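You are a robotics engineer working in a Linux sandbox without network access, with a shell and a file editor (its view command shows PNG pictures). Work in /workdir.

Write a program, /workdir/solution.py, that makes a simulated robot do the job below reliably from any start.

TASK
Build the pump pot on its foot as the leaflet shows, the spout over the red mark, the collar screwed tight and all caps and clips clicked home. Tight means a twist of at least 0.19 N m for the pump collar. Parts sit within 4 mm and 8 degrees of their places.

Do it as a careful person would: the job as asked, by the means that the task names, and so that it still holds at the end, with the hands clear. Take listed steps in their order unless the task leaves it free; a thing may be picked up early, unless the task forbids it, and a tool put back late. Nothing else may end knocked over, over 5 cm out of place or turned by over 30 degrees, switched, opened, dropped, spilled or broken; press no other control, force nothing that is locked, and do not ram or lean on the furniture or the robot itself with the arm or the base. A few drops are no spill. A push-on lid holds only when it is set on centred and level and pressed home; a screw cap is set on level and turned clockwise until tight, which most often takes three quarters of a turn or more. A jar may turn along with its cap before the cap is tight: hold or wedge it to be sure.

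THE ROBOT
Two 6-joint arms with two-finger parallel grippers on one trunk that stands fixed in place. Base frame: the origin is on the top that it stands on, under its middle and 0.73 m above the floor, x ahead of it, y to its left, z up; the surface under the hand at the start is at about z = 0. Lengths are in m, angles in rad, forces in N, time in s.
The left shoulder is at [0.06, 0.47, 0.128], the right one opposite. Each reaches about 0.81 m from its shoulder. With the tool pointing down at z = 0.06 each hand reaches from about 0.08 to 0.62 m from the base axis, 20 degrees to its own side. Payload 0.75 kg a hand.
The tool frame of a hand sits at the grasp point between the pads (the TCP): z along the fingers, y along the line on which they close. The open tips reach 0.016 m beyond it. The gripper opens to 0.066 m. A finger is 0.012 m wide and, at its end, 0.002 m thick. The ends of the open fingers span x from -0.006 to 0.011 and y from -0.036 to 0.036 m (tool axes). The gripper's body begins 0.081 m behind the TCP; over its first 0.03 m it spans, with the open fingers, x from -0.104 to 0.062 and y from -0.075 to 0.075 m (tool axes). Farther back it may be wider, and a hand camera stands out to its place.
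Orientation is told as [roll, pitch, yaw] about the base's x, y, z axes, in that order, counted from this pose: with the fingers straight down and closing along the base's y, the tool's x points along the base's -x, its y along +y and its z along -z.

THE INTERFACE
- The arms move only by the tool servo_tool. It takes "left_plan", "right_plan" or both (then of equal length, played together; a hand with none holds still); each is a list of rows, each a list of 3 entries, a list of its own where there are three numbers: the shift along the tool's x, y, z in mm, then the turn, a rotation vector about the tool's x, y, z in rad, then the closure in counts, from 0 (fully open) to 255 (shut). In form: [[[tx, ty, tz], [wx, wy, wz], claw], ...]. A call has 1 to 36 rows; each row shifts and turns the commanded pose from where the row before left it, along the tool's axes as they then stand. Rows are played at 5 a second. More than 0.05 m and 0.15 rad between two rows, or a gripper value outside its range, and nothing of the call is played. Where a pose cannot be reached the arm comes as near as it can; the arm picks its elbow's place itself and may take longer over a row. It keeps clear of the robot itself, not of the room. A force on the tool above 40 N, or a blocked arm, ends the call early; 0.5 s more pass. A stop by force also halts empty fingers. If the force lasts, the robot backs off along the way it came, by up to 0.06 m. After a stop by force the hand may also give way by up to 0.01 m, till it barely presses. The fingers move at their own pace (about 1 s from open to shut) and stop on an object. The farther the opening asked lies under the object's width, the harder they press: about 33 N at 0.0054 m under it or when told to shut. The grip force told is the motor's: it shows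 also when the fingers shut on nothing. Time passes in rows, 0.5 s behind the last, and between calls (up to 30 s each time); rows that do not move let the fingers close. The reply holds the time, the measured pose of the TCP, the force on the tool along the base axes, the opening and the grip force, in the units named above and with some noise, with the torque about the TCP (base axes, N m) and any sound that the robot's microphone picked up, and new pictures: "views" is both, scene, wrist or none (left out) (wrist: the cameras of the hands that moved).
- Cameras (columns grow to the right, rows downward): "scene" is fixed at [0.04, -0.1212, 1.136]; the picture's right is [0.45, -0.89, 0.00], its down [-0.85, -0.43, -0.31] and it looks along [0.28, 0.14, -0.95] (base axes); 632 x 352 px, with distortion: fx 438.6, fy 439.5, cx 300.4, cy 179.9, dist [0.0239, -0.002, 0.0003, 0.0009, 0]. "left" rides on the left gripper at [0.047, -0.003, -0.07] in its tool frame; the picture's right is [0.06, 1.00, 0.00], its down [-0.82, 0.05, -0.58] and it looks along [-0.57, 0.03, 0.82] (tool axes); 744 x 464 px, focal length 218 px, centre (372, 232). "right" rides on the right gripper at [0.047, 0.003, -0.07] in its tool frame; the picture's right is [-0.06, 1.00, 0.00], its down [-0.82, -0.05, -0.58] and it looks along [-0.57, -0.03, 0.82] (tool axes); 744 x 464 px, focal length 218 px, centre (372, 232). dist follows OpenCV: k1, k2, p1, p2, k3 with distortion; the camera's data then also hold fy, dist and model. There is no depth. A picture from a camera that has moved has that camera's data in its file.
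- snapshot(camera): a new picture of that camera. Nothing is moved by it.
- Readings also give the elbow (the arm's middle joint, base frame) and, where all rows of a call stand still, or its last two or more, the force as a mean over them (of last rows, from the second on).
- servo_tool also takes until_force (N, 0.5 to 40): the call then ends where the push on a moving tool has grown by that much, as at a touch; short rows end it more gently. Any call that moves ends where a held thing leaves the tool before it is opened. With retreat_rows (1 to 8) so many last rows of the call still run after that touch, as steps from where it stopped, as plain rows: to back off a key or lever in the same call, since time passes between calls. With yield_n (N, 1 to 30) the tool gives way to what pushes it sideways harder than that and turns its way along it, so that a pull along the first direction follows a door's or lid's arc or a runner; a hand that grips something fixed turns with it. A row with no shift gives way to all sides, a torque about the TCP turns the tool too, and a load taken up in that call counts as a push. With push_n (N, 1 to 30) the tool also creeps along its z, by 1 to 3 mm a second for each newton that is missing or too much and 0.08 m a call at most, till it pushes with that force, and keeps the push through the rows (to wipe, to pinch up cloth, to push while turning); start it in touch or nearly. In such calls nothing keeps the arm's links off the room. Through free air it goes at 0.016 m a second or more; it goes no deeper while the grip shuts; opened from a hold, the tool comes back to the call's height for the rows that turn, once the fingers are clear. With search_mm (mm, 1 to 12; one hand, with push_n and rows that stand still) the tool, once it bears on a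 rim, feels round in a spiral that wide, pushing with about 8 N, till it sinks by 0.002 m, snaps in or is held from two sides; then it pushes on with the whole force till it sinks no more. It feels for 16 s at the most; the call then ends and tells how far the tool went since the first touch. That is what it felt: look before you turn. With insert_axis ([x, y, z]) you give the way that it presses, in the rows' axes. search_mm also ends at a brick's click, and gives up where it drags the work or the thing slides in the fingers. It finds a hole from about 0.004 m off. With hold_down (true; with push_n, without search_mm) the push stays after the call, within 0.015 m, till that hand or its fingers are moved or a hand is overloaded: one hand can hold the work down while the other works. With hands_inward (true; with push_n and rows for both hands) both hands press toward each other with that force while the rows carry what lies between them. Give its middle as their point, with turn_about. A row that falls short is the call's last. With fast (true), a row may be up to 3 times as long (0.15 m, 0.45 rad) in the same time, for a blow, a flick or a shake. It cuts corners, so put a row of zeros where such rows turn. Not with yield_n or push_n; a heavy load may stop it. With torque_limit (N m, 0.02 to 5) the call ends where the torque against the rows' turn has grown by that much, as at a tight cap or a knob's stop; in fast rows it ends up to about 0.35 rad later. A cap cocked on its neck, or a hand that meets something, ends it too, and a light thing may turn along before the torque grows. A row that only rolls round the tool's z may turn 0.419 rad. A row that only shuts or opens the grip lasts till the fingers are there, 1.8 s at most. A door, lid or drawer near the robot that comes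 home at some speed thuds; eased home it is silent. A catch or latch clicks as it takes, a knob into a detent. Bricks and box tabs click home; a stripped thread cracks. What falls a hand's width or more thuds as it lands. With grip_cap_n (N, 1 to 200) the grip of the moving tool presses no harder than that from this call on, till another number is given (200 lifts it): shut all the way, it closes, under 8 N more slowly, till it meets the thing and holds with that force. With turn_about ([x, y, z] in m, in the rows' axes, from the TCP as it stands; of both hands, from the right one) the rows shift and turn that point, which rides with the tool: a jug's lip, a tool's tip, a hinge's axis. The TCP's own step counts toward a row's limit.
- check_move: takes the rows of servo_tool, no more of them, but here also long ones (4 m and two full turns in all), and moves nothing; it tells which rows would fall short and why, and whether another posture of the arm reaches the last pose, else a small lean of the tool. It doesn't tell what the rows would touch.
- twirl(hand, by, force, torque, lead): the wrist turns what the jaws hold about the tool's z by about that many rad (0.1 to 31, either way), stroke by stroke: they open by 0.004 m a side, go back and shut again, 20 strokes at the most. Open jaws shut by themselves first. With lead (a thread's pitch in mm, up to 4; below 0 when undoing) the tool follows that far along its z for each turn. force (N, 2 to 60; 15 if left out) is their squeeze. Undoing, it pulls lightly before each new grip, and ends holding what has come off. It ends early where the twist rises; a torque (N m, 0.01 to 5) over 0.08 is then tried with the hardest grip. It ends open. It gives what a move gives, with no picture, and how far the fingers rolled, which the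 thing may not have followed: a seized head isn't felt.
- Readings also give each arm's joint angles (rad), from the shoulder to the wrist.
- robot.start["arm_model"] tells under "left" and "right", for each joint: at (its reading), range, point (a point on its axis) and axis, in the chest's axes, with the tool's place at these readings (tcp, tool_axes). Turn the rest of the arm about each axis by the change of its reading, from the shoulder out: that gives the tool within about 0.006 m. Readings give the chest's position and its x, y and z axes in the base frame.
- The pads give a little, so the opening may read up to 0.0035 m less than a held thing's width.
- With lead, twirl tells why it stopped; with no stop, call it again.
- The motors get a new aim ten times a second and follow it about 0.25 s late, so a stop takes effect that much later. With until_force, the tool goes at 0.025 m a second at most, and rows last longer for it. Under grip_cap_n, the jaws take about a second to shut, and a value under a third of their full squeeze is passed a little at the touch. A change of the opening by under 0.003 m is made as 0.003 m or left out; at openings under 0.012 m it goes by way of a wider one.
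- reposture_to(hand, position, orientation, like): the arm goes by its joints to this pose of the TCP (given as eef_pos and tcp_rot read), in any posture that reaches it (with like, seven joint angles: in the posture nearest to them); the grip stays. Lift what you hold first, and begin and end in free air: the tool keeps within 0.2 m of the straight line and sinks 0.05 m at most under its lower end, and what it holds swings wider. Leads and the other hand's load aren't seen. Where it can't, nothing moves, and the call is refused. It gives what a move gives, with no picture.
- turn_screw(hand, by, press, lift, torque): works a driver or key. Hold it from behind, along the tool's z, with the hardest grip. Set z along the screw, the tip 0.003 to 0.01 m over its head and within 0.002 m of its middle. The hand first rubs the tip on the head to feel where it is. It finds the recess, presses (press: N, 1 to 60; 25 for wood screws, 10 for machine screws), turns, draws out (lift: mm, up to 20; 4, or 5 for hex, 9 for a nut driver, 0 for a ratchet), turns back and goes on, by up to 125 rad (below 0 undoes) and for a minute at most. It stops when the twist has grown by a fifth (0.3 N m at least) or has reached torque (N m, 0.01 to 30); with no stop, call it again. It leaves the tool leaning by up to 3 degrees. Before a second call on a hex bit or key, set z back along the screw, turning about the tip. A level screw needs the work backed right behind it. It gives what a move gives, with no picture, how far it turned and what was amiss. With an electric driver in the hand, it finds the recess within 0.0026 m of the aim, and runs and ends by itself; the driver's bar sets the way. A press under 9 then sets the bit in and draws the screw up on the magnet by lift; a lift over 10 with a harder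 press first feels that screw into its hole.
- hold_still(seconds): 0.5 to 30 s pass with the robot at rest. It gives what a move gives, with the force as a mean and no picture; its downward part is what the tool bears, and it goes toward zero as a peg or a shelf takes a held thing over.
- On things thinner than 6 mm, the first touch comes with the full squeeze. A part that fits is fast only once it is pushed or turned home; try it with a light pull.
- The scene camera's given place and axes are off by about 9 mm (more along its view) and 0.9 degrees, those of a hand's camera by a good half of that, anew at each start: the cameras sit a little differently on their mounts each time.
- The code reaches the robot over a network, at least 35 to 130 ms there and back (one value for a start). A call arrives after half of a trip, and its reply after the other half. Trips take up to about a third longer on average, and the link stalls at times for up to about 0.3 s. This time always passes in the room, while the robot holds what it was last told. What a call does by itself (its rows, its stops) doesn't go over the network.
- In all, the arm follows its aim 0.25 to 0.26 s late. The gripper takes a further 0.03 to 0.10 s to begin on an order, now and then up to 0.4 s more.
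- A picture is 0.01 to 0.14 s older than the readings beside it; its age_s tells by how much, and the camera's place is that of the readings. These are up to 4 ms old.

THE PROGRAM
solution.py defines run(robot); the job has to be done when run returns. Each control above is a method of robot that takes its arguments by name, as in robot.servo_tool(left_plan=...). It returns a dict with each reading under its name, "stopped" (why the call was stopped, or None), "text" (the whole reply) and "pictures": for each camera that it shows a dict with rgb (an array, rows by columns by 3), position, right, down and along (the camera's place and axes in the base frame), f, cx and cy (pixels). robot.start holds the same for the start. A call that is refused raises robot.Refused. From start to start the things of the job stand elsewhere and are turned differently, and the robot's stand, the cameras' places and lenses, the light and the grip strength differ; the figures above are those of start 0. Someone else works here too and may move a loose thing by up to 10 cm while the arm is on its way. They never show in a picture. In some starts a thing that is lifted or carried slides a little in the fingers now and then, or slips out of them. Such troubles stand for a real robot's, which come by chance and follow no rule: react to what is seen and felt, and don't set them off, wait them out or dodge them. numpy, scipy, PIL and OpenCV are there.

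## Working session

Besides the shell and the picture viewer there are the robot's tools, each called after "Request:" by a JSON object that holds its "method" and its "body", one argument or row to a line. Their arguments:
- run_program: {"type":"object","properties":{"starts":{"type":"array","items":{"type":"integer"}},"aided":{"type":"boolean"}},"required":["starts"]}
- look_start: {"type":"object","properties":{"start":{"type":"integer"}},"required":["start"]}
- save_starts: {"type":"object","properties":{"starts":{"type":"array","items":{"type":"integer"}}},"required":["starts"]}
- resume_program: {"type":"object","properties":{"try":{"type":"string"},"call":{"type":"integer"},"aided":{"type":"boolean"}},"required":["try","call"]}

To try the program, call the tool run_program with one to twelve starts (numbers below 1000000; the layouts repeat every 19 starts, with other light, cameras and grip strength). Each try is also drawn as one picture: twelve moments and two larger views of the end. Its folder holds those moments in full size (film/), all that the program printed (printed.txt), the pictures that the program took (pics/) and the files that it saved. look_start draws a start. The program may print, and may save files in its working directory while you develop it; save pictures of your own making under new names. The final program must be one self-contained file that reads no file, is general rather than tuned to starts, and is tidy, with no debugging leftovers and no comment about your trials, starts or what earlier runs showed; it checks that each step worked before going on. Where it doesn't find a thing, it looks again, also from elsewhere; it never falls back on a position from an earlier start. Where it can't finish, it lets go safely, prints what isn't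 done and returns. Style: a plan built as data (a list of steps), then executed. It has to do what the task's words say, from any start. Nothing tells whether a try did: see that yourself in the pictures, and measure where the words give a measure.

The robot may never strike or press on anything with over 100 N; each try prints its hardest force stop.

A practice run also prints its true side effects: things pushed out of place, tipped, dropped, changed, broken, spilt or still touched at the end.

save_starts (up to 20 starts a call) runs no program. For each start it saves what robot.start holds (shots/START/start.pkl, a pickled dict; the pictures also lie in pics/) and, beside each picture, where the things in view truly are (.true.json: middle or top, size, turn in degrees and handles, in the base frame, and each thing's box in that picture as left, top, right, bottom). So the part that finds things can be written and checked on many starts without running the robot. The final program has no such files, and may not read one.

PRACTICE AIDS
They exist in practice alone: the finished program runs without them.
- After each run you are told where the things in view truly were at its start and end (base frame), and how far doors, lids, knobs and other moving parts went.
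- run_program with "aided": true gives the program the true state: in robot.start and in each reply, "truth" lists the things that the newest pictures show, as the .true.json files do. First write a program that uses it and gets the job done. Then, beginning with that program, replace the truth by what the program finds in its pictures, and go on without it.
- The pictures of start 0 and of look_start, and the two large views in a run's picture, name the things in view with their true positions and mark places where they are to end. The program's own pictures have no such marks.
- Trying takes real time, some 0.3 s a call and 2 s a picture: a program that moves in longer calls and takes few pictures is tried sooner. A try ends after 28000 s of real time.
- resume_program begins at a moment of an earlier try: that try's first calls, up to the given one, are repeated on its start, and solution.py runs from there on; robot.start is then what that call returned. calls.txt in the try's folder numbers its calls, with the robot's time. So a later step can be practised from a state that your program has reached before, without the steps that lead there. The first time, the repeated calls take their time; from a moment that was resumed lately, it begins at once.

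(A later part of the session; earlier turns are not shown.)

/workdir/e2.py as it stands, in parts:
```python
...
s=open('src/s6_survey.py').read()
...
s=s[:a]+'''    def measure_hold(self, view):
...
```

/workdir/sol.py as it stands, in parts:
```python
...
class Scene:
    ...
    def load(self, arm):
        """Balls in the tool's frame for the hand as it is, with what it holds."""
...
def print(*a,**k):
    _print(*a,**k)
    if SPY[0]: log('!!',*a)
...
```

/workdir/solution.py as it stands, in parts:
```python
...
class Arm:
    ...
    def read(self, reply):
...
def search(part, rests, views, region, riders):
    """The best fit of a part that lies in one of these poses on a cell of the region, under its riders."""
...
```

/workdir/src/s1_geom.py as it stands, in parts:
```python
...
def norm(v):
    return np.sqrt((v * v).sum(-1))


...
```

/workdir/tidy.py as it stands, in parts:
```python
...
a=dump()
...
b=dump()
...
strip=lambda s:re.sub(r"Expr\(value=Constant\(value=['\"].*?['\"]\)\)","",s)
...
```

View /workdir/v/a.png

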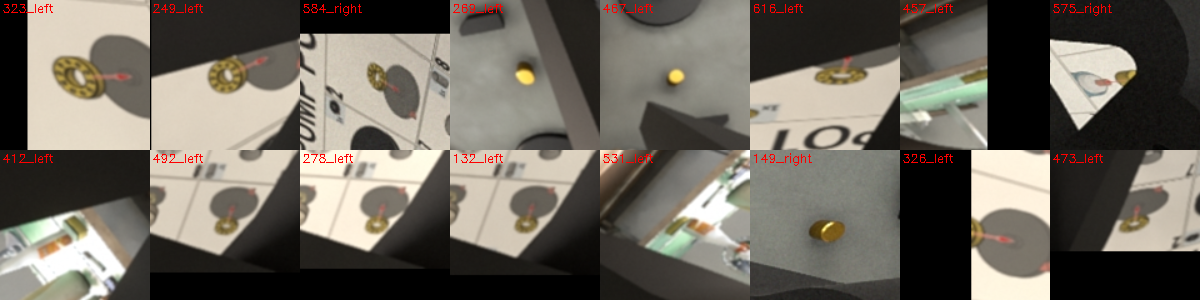

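View /workdir/v/b.png

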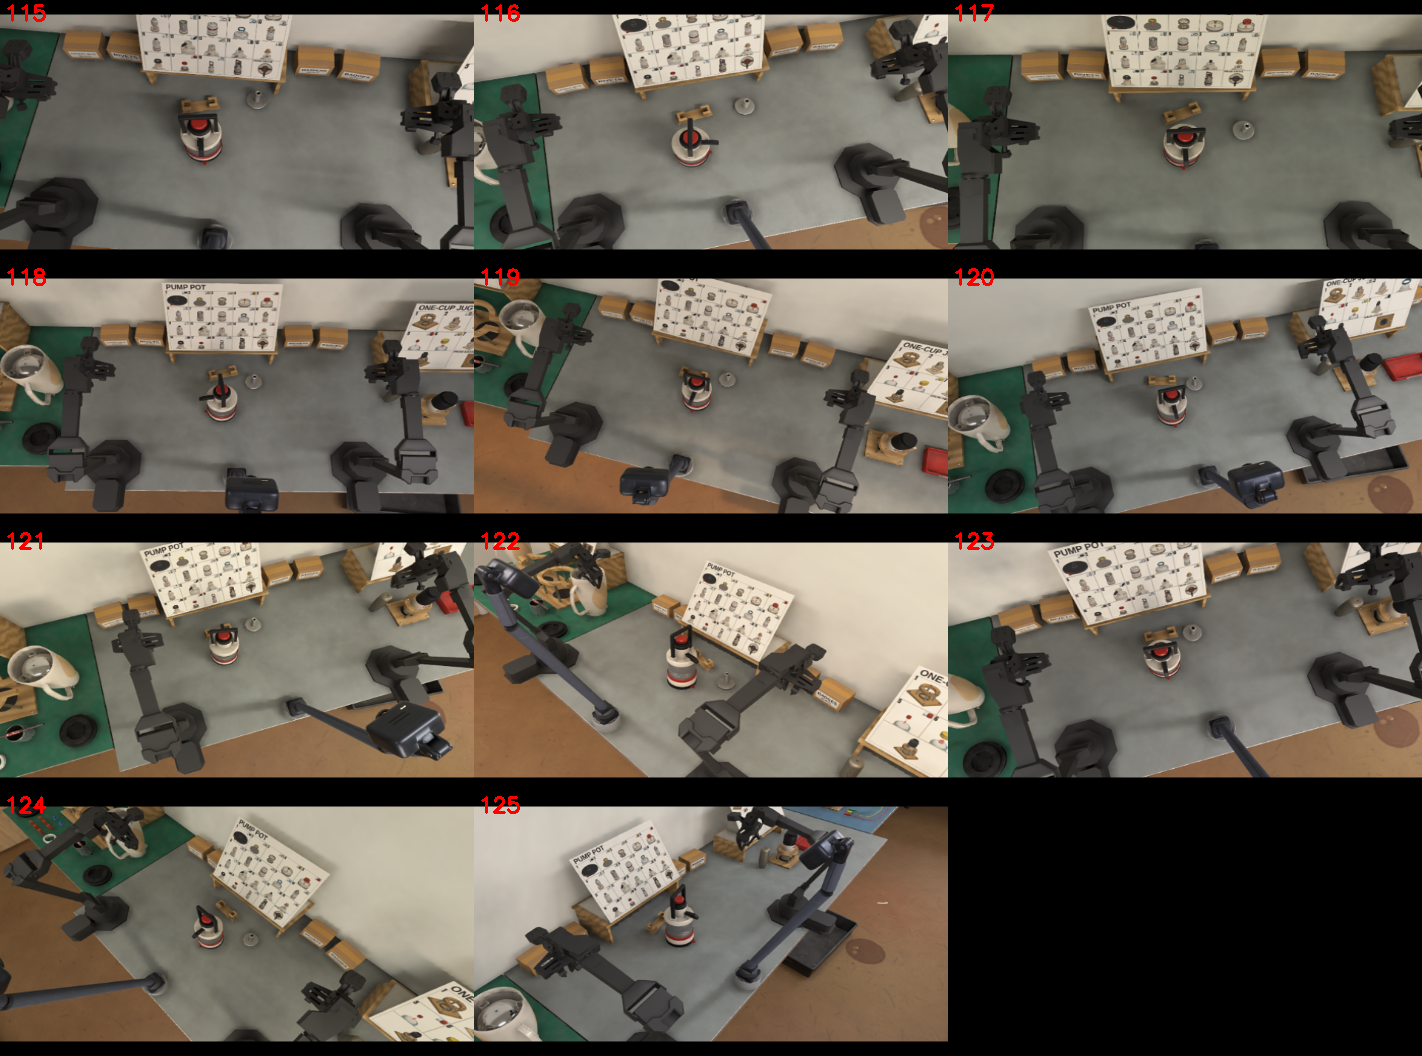

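```bash
cd /workdir && cat > crops.py <<'E'
import cv2,numpy as np,glob,json,sys
POT={115:(.319,.07),116:(.254,.099),117:(.353,.061),118:(.309,.058),119:(.318,.025),120:(.323,.06),121:(.339,.195),122:(.35,-.026),123:(.302,.114),124:(.324,.011),125:(.35,-.028)}
def crops(n,z=.2,half=.055,S=130,near=.2,lo=0,hi=9999):
    out=[]
    for f in sorted(glob.glob('runs/042_start%d/pics/*.json'%n),key=lambda f:int(f.split('/')[-1].split('_')[0])):
        k=int(f.split('/')[-1].split('_')[0])
        if 'scene' in f or 'true' in f or not lo<=k<=hi: continue
        j=json.load(open(f));c=np.array(j['position']);P=np.r_[POT[n],z];a=P-c;D=np.linalg.norm(a)
        R=np.array([j['right'],j['down'],j['along']])
        if D>near or (R@a)[2]/D<.6: continue
        a/=D;r=np.cross(R[1],a);r/=np.linalg.norm(r);d=np.cross(a,r);u,v=np.meshgrid(*[np.linspace(-half,half,S)]*2)
        X=(P+u[...,None]*r+v[...,None]*d-c)@R.T;m=(X[...,:2]/X[...,2:]*j['f']+[j['cx'],j['cy']]).astype('f')
        t=cv2.remap(cv2.imread(f[:-4]+'png'),m[...,0],m[...,1],cv2.INTER_CUBIC);t=(255*(t/255.)**.7).astype('uint8');cv2.putText(t,'%d:%d'%(n,k),(1,10),0,.36,(0,0,255));out.append((k,t))
    return out
def sheet(T,path,w=11):
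    T=list(T)
    while len(T)%w: T.append(T[0]*0)
    cv2.imwrite(path,np.vstack([np.hstack(T[k:k+w]) for k in range(0,len(T),w)]))
if __name__=='__main__':
    sheet([t for k,t in crops(121,lo=450)],'v/a.png');sheet([t for k,t in crops(122,lo=450)],'v/b.png')
E
python crops.py
```

```text
(no output)
```

View /workdir/v/a.png

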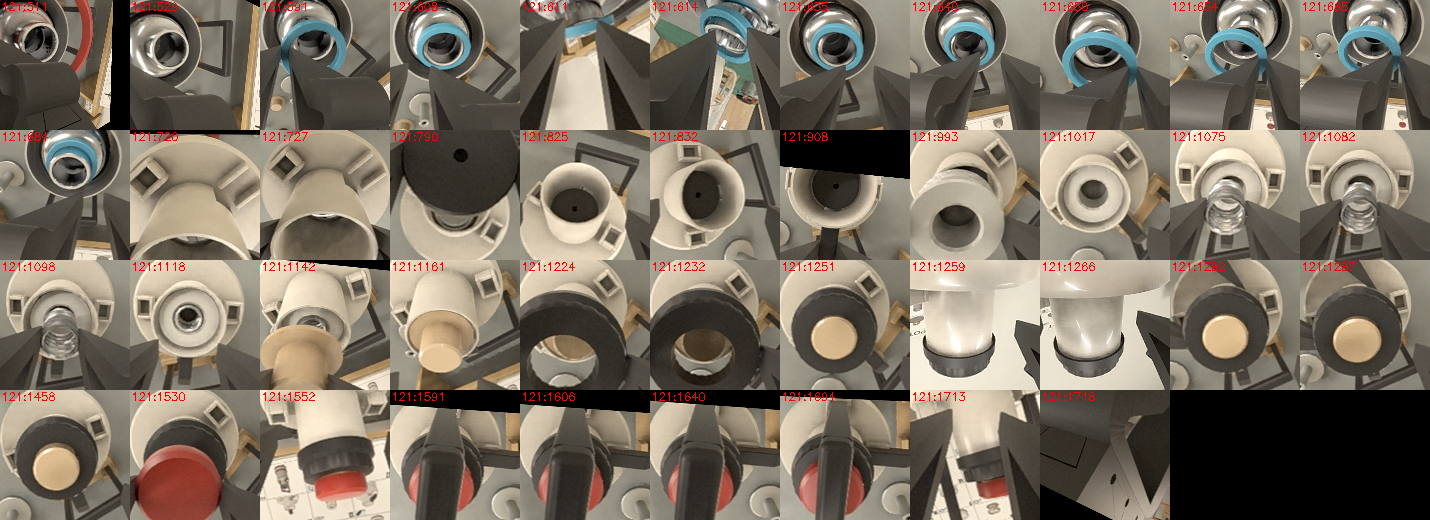

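View /workdir/v/b.png

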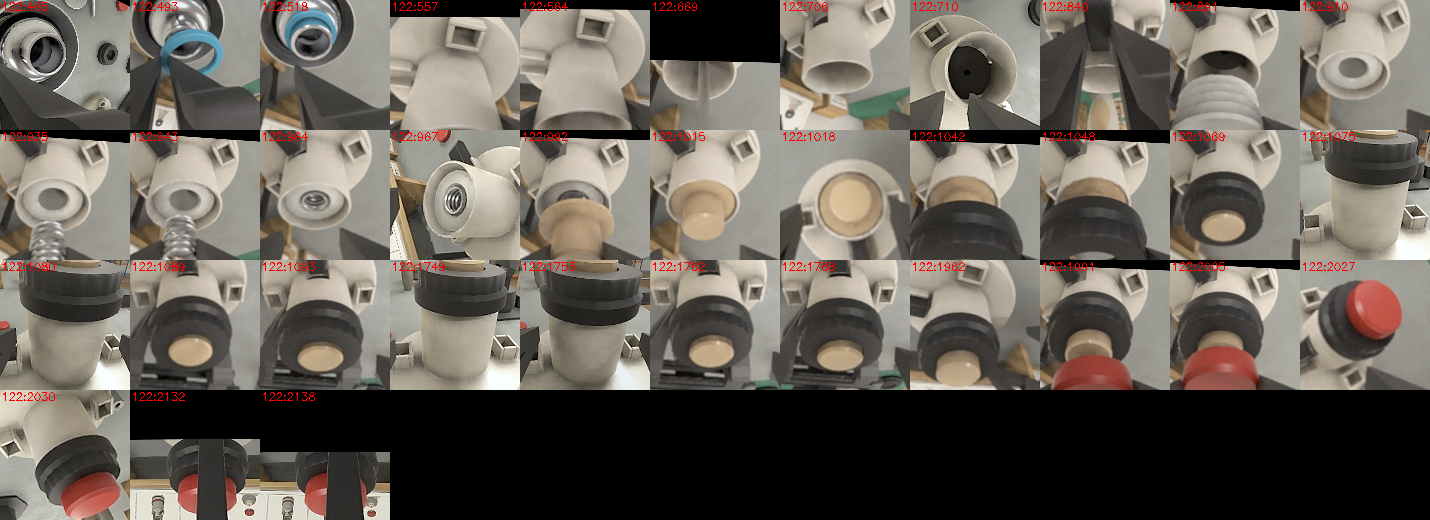

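```bash
cd /workdir && python - <<'E'
from crops import *
for name,ns in (('a',(115,116,117)),('b',(118,119,120)),('c',(123,124,125))):
    T=[]
    for n in ns:
        C=crops(n,S=120,lo=400)
        # from the first picture with the blue seal to the first with the red cap
        def blue(t):
            h=cv2.cvtColor(t[14:],cv2.COLOR_BGR2HSV);return ((h[...,0]>88)&(h[...,0]<110)&(h[...,1]>70)).mean()>.02
        k0=next((i for i,(k,t) in enumerate(C) if blue(t)),0)
        t=[t for k,t in C[k0:]][:36]
        while len(t)%12: t.append(t[0]*0)
        T+=t
    sheet(T,'v/%s.png'%name,12)
E
for n in 115 120; do cat runs/042_start$n/printed.txt; done; cmp solution.py runs/042_start125/solution.py && echo same
```

```text
fit trim band: the left hand is empty
The pump pot is built.
fit ball ring: the ball ring is not where it was
fit collar: the collar does not sit right in the hand
The pump pot is built.
same
```

View /workdir/v/a.png

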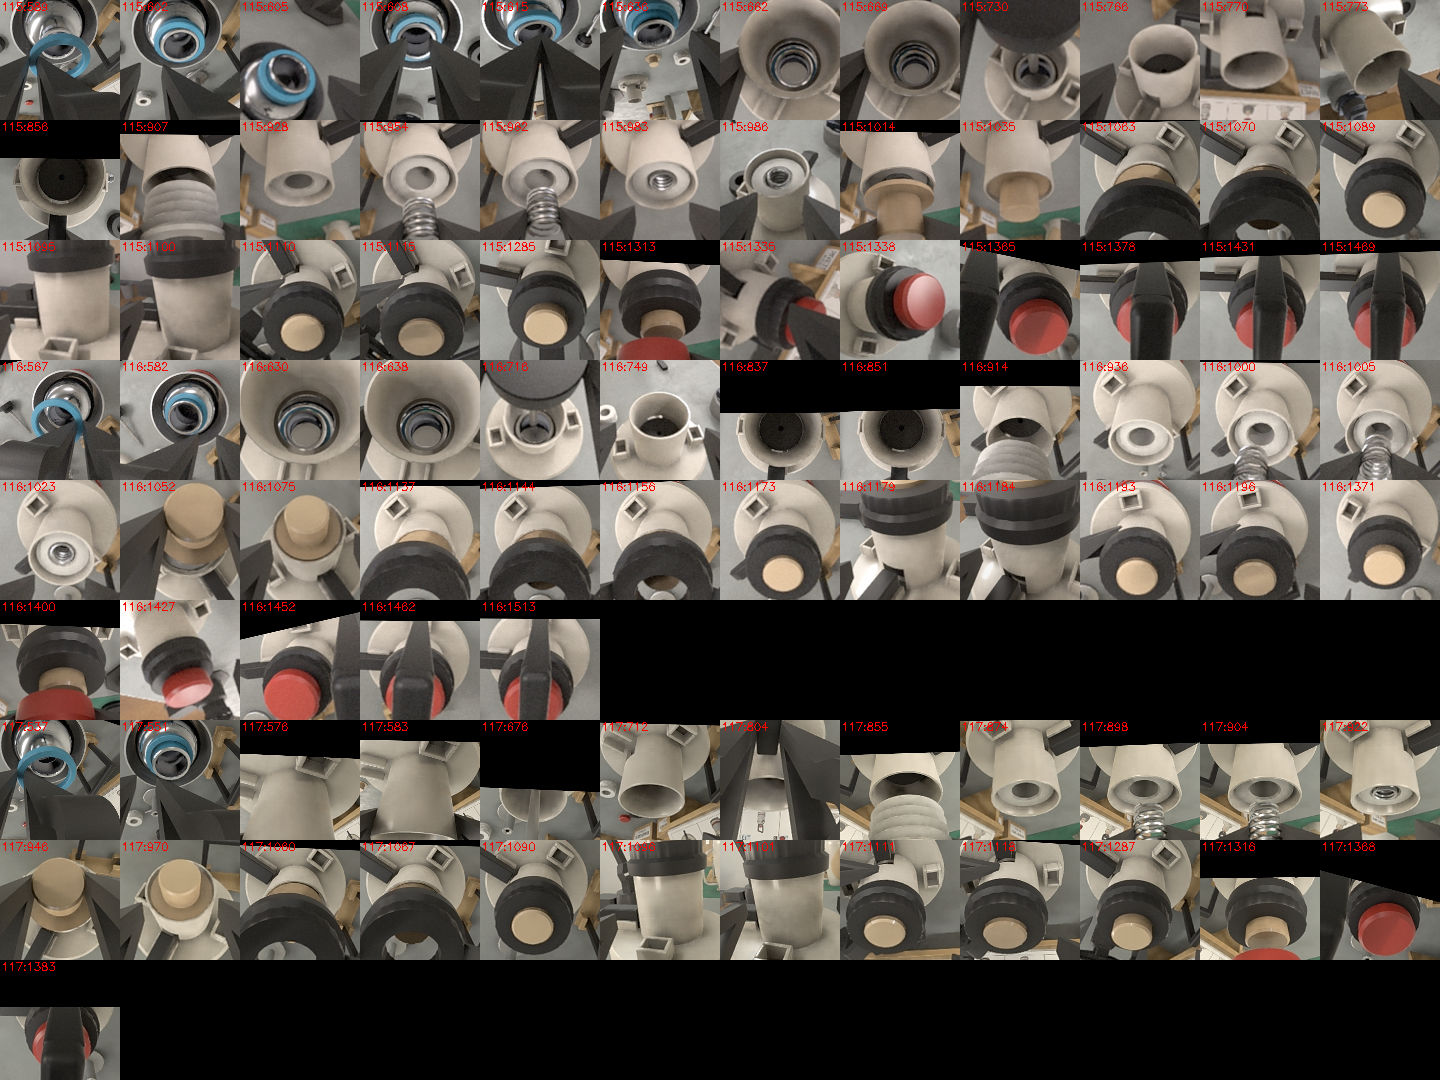

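View /workdir/v/b.png

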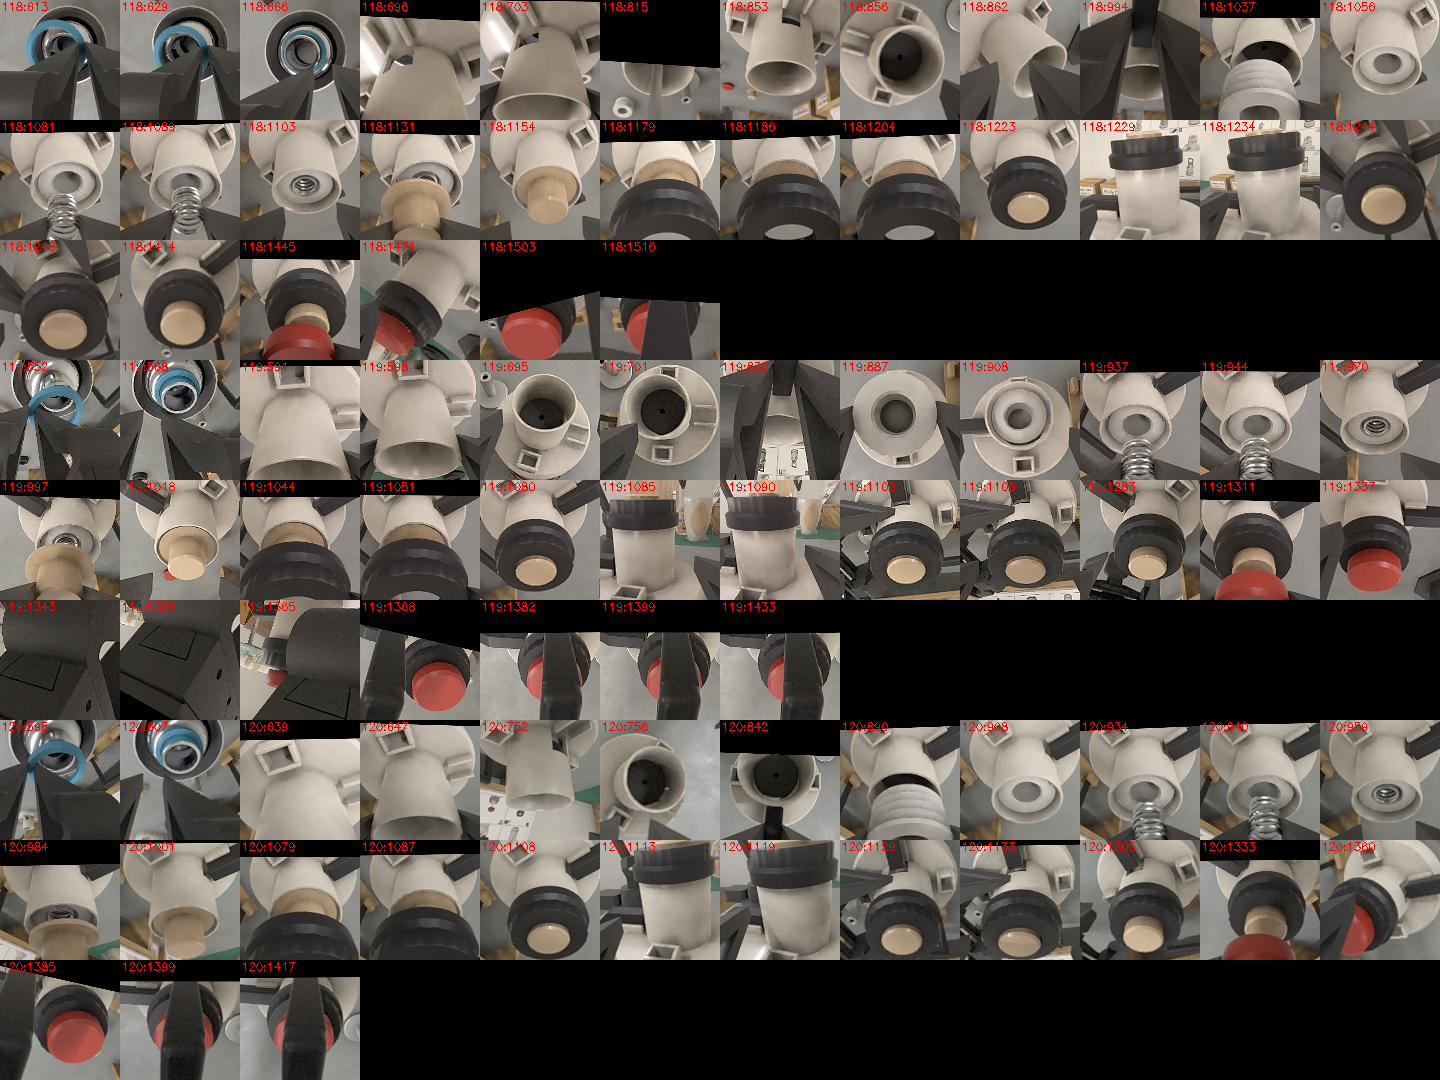

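View /workdir/v/c.png

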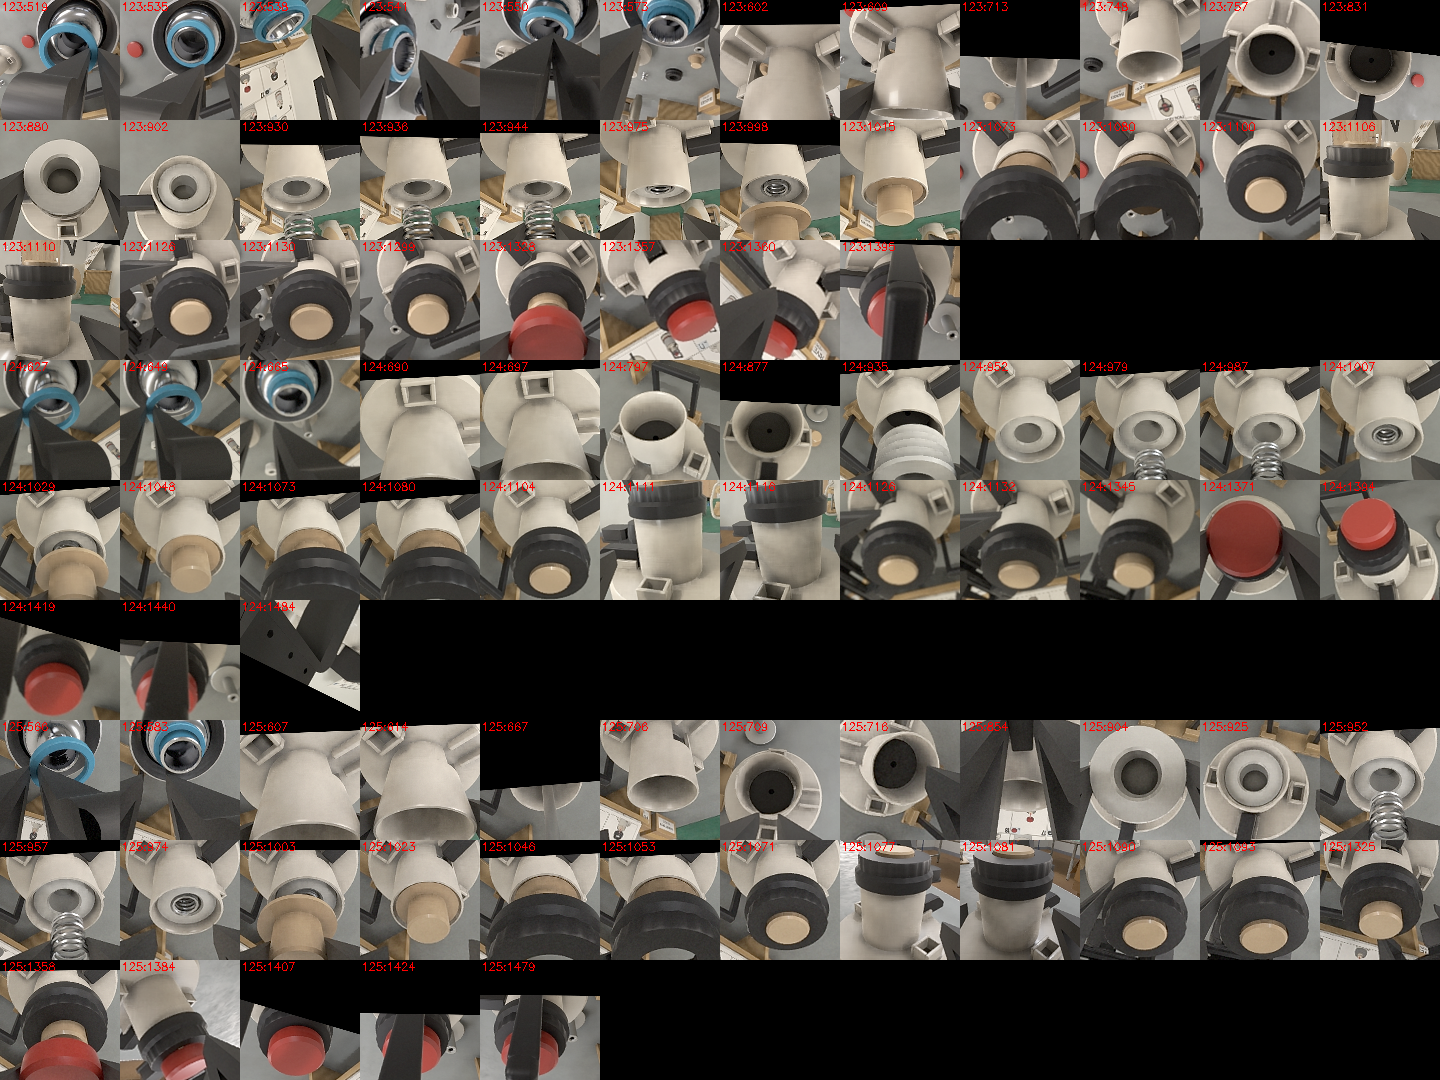

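```bash
cd /workdir && python - <<'E'
import cv2,numpy as np,glob
def row(n,lo,hi):
    fs=[f for f in sorted(glob.glob('runs/042_start%d/pics/*.png'%n),key=lambda f:int(f.split('/')[-1].split('_')[0])) if lo<=int(f.split('/')[-1].split('_')[0])<=hi]
    T=[]
    for f in fs:
        t=cv2.resize(cv2.imread(f),(286,178));cv2.putText(t,'%d %s'%(n,f.split('/')[-1][:-4]),(2,14),0,.5,(0,255,255));T.append(t)
    while len(T)%5:T.append(T[0]*0)
    return T
T=row(115,440,550)+row(120,1003,1079)
print(len(T))
cv2.imwrite('v/a.png',np.vstack([np.hstack(T[k:k+5]) for k in range(0,len(T),5)]))
E
python - <<'E'
import re
s=open('/workdir/solution.py').read()
print(len(s.splitlines()),[l for l in s.splitlines() if re.search(r'\bopen\(|import (os|sys|pickle|time)|truth|DEV',l)])
print([l.strip() for l in s.splitlines() if 'print(' in l])
E
```

```text
25
2349 []
['print(f"{step.action} {step.part}: {trouble}")', 'print("Not done: " + ", ".join(f"{step.action} {step.part}".strip() for step in left))', 'print("Not done: the pot is put together, but one of its clips may not be home.")', 'print("The pump pot is built.")']
```

View /workdir/v/a.png

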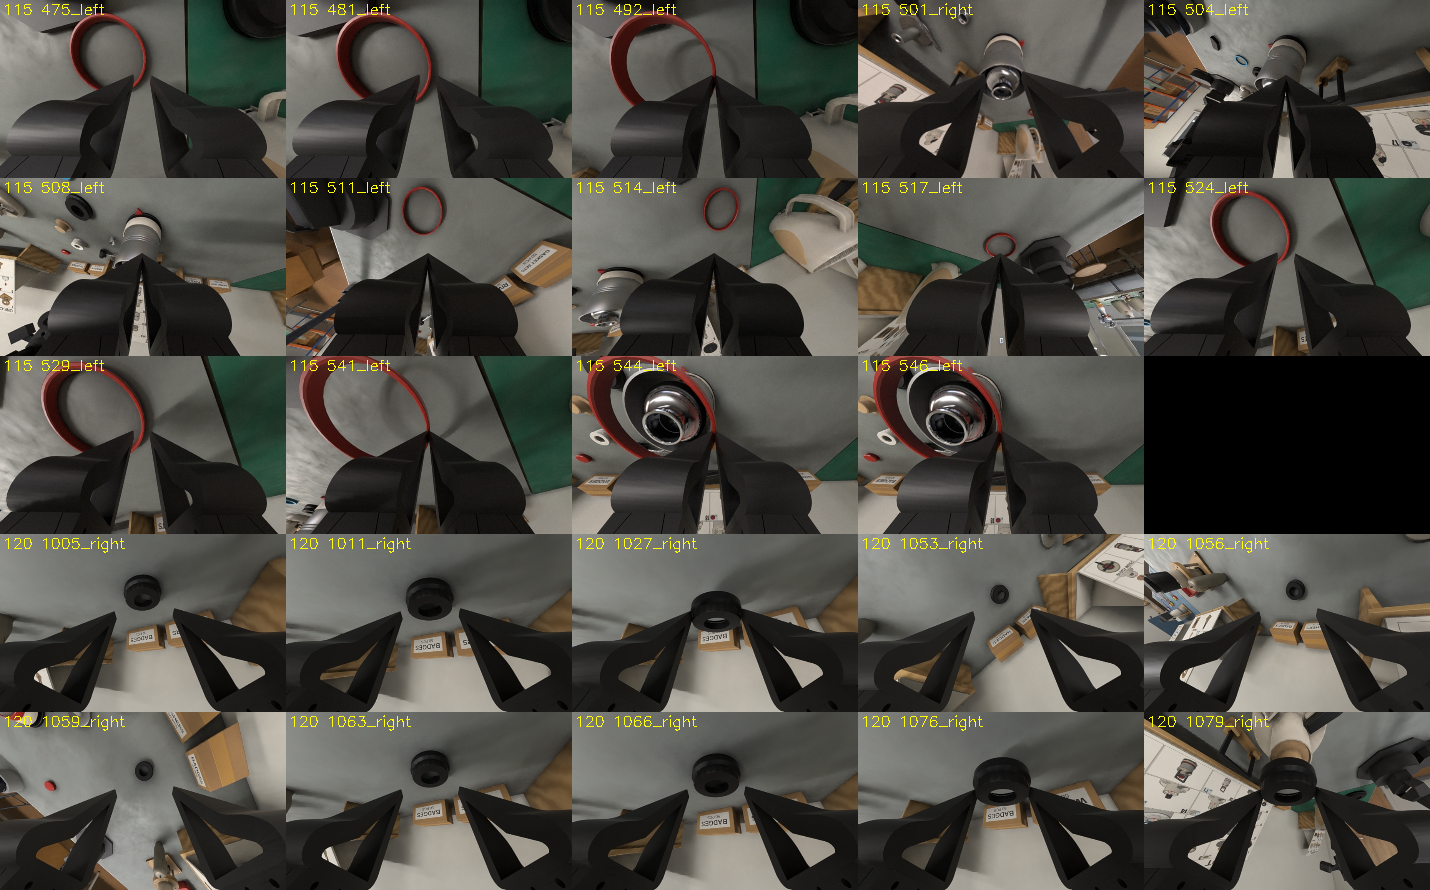

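```bash
cd /workdir && cmp solution.py sol_042.py && cmp solution.py runs/042_start116/solution.py && echo unchanged
```

```text
unchanged
```

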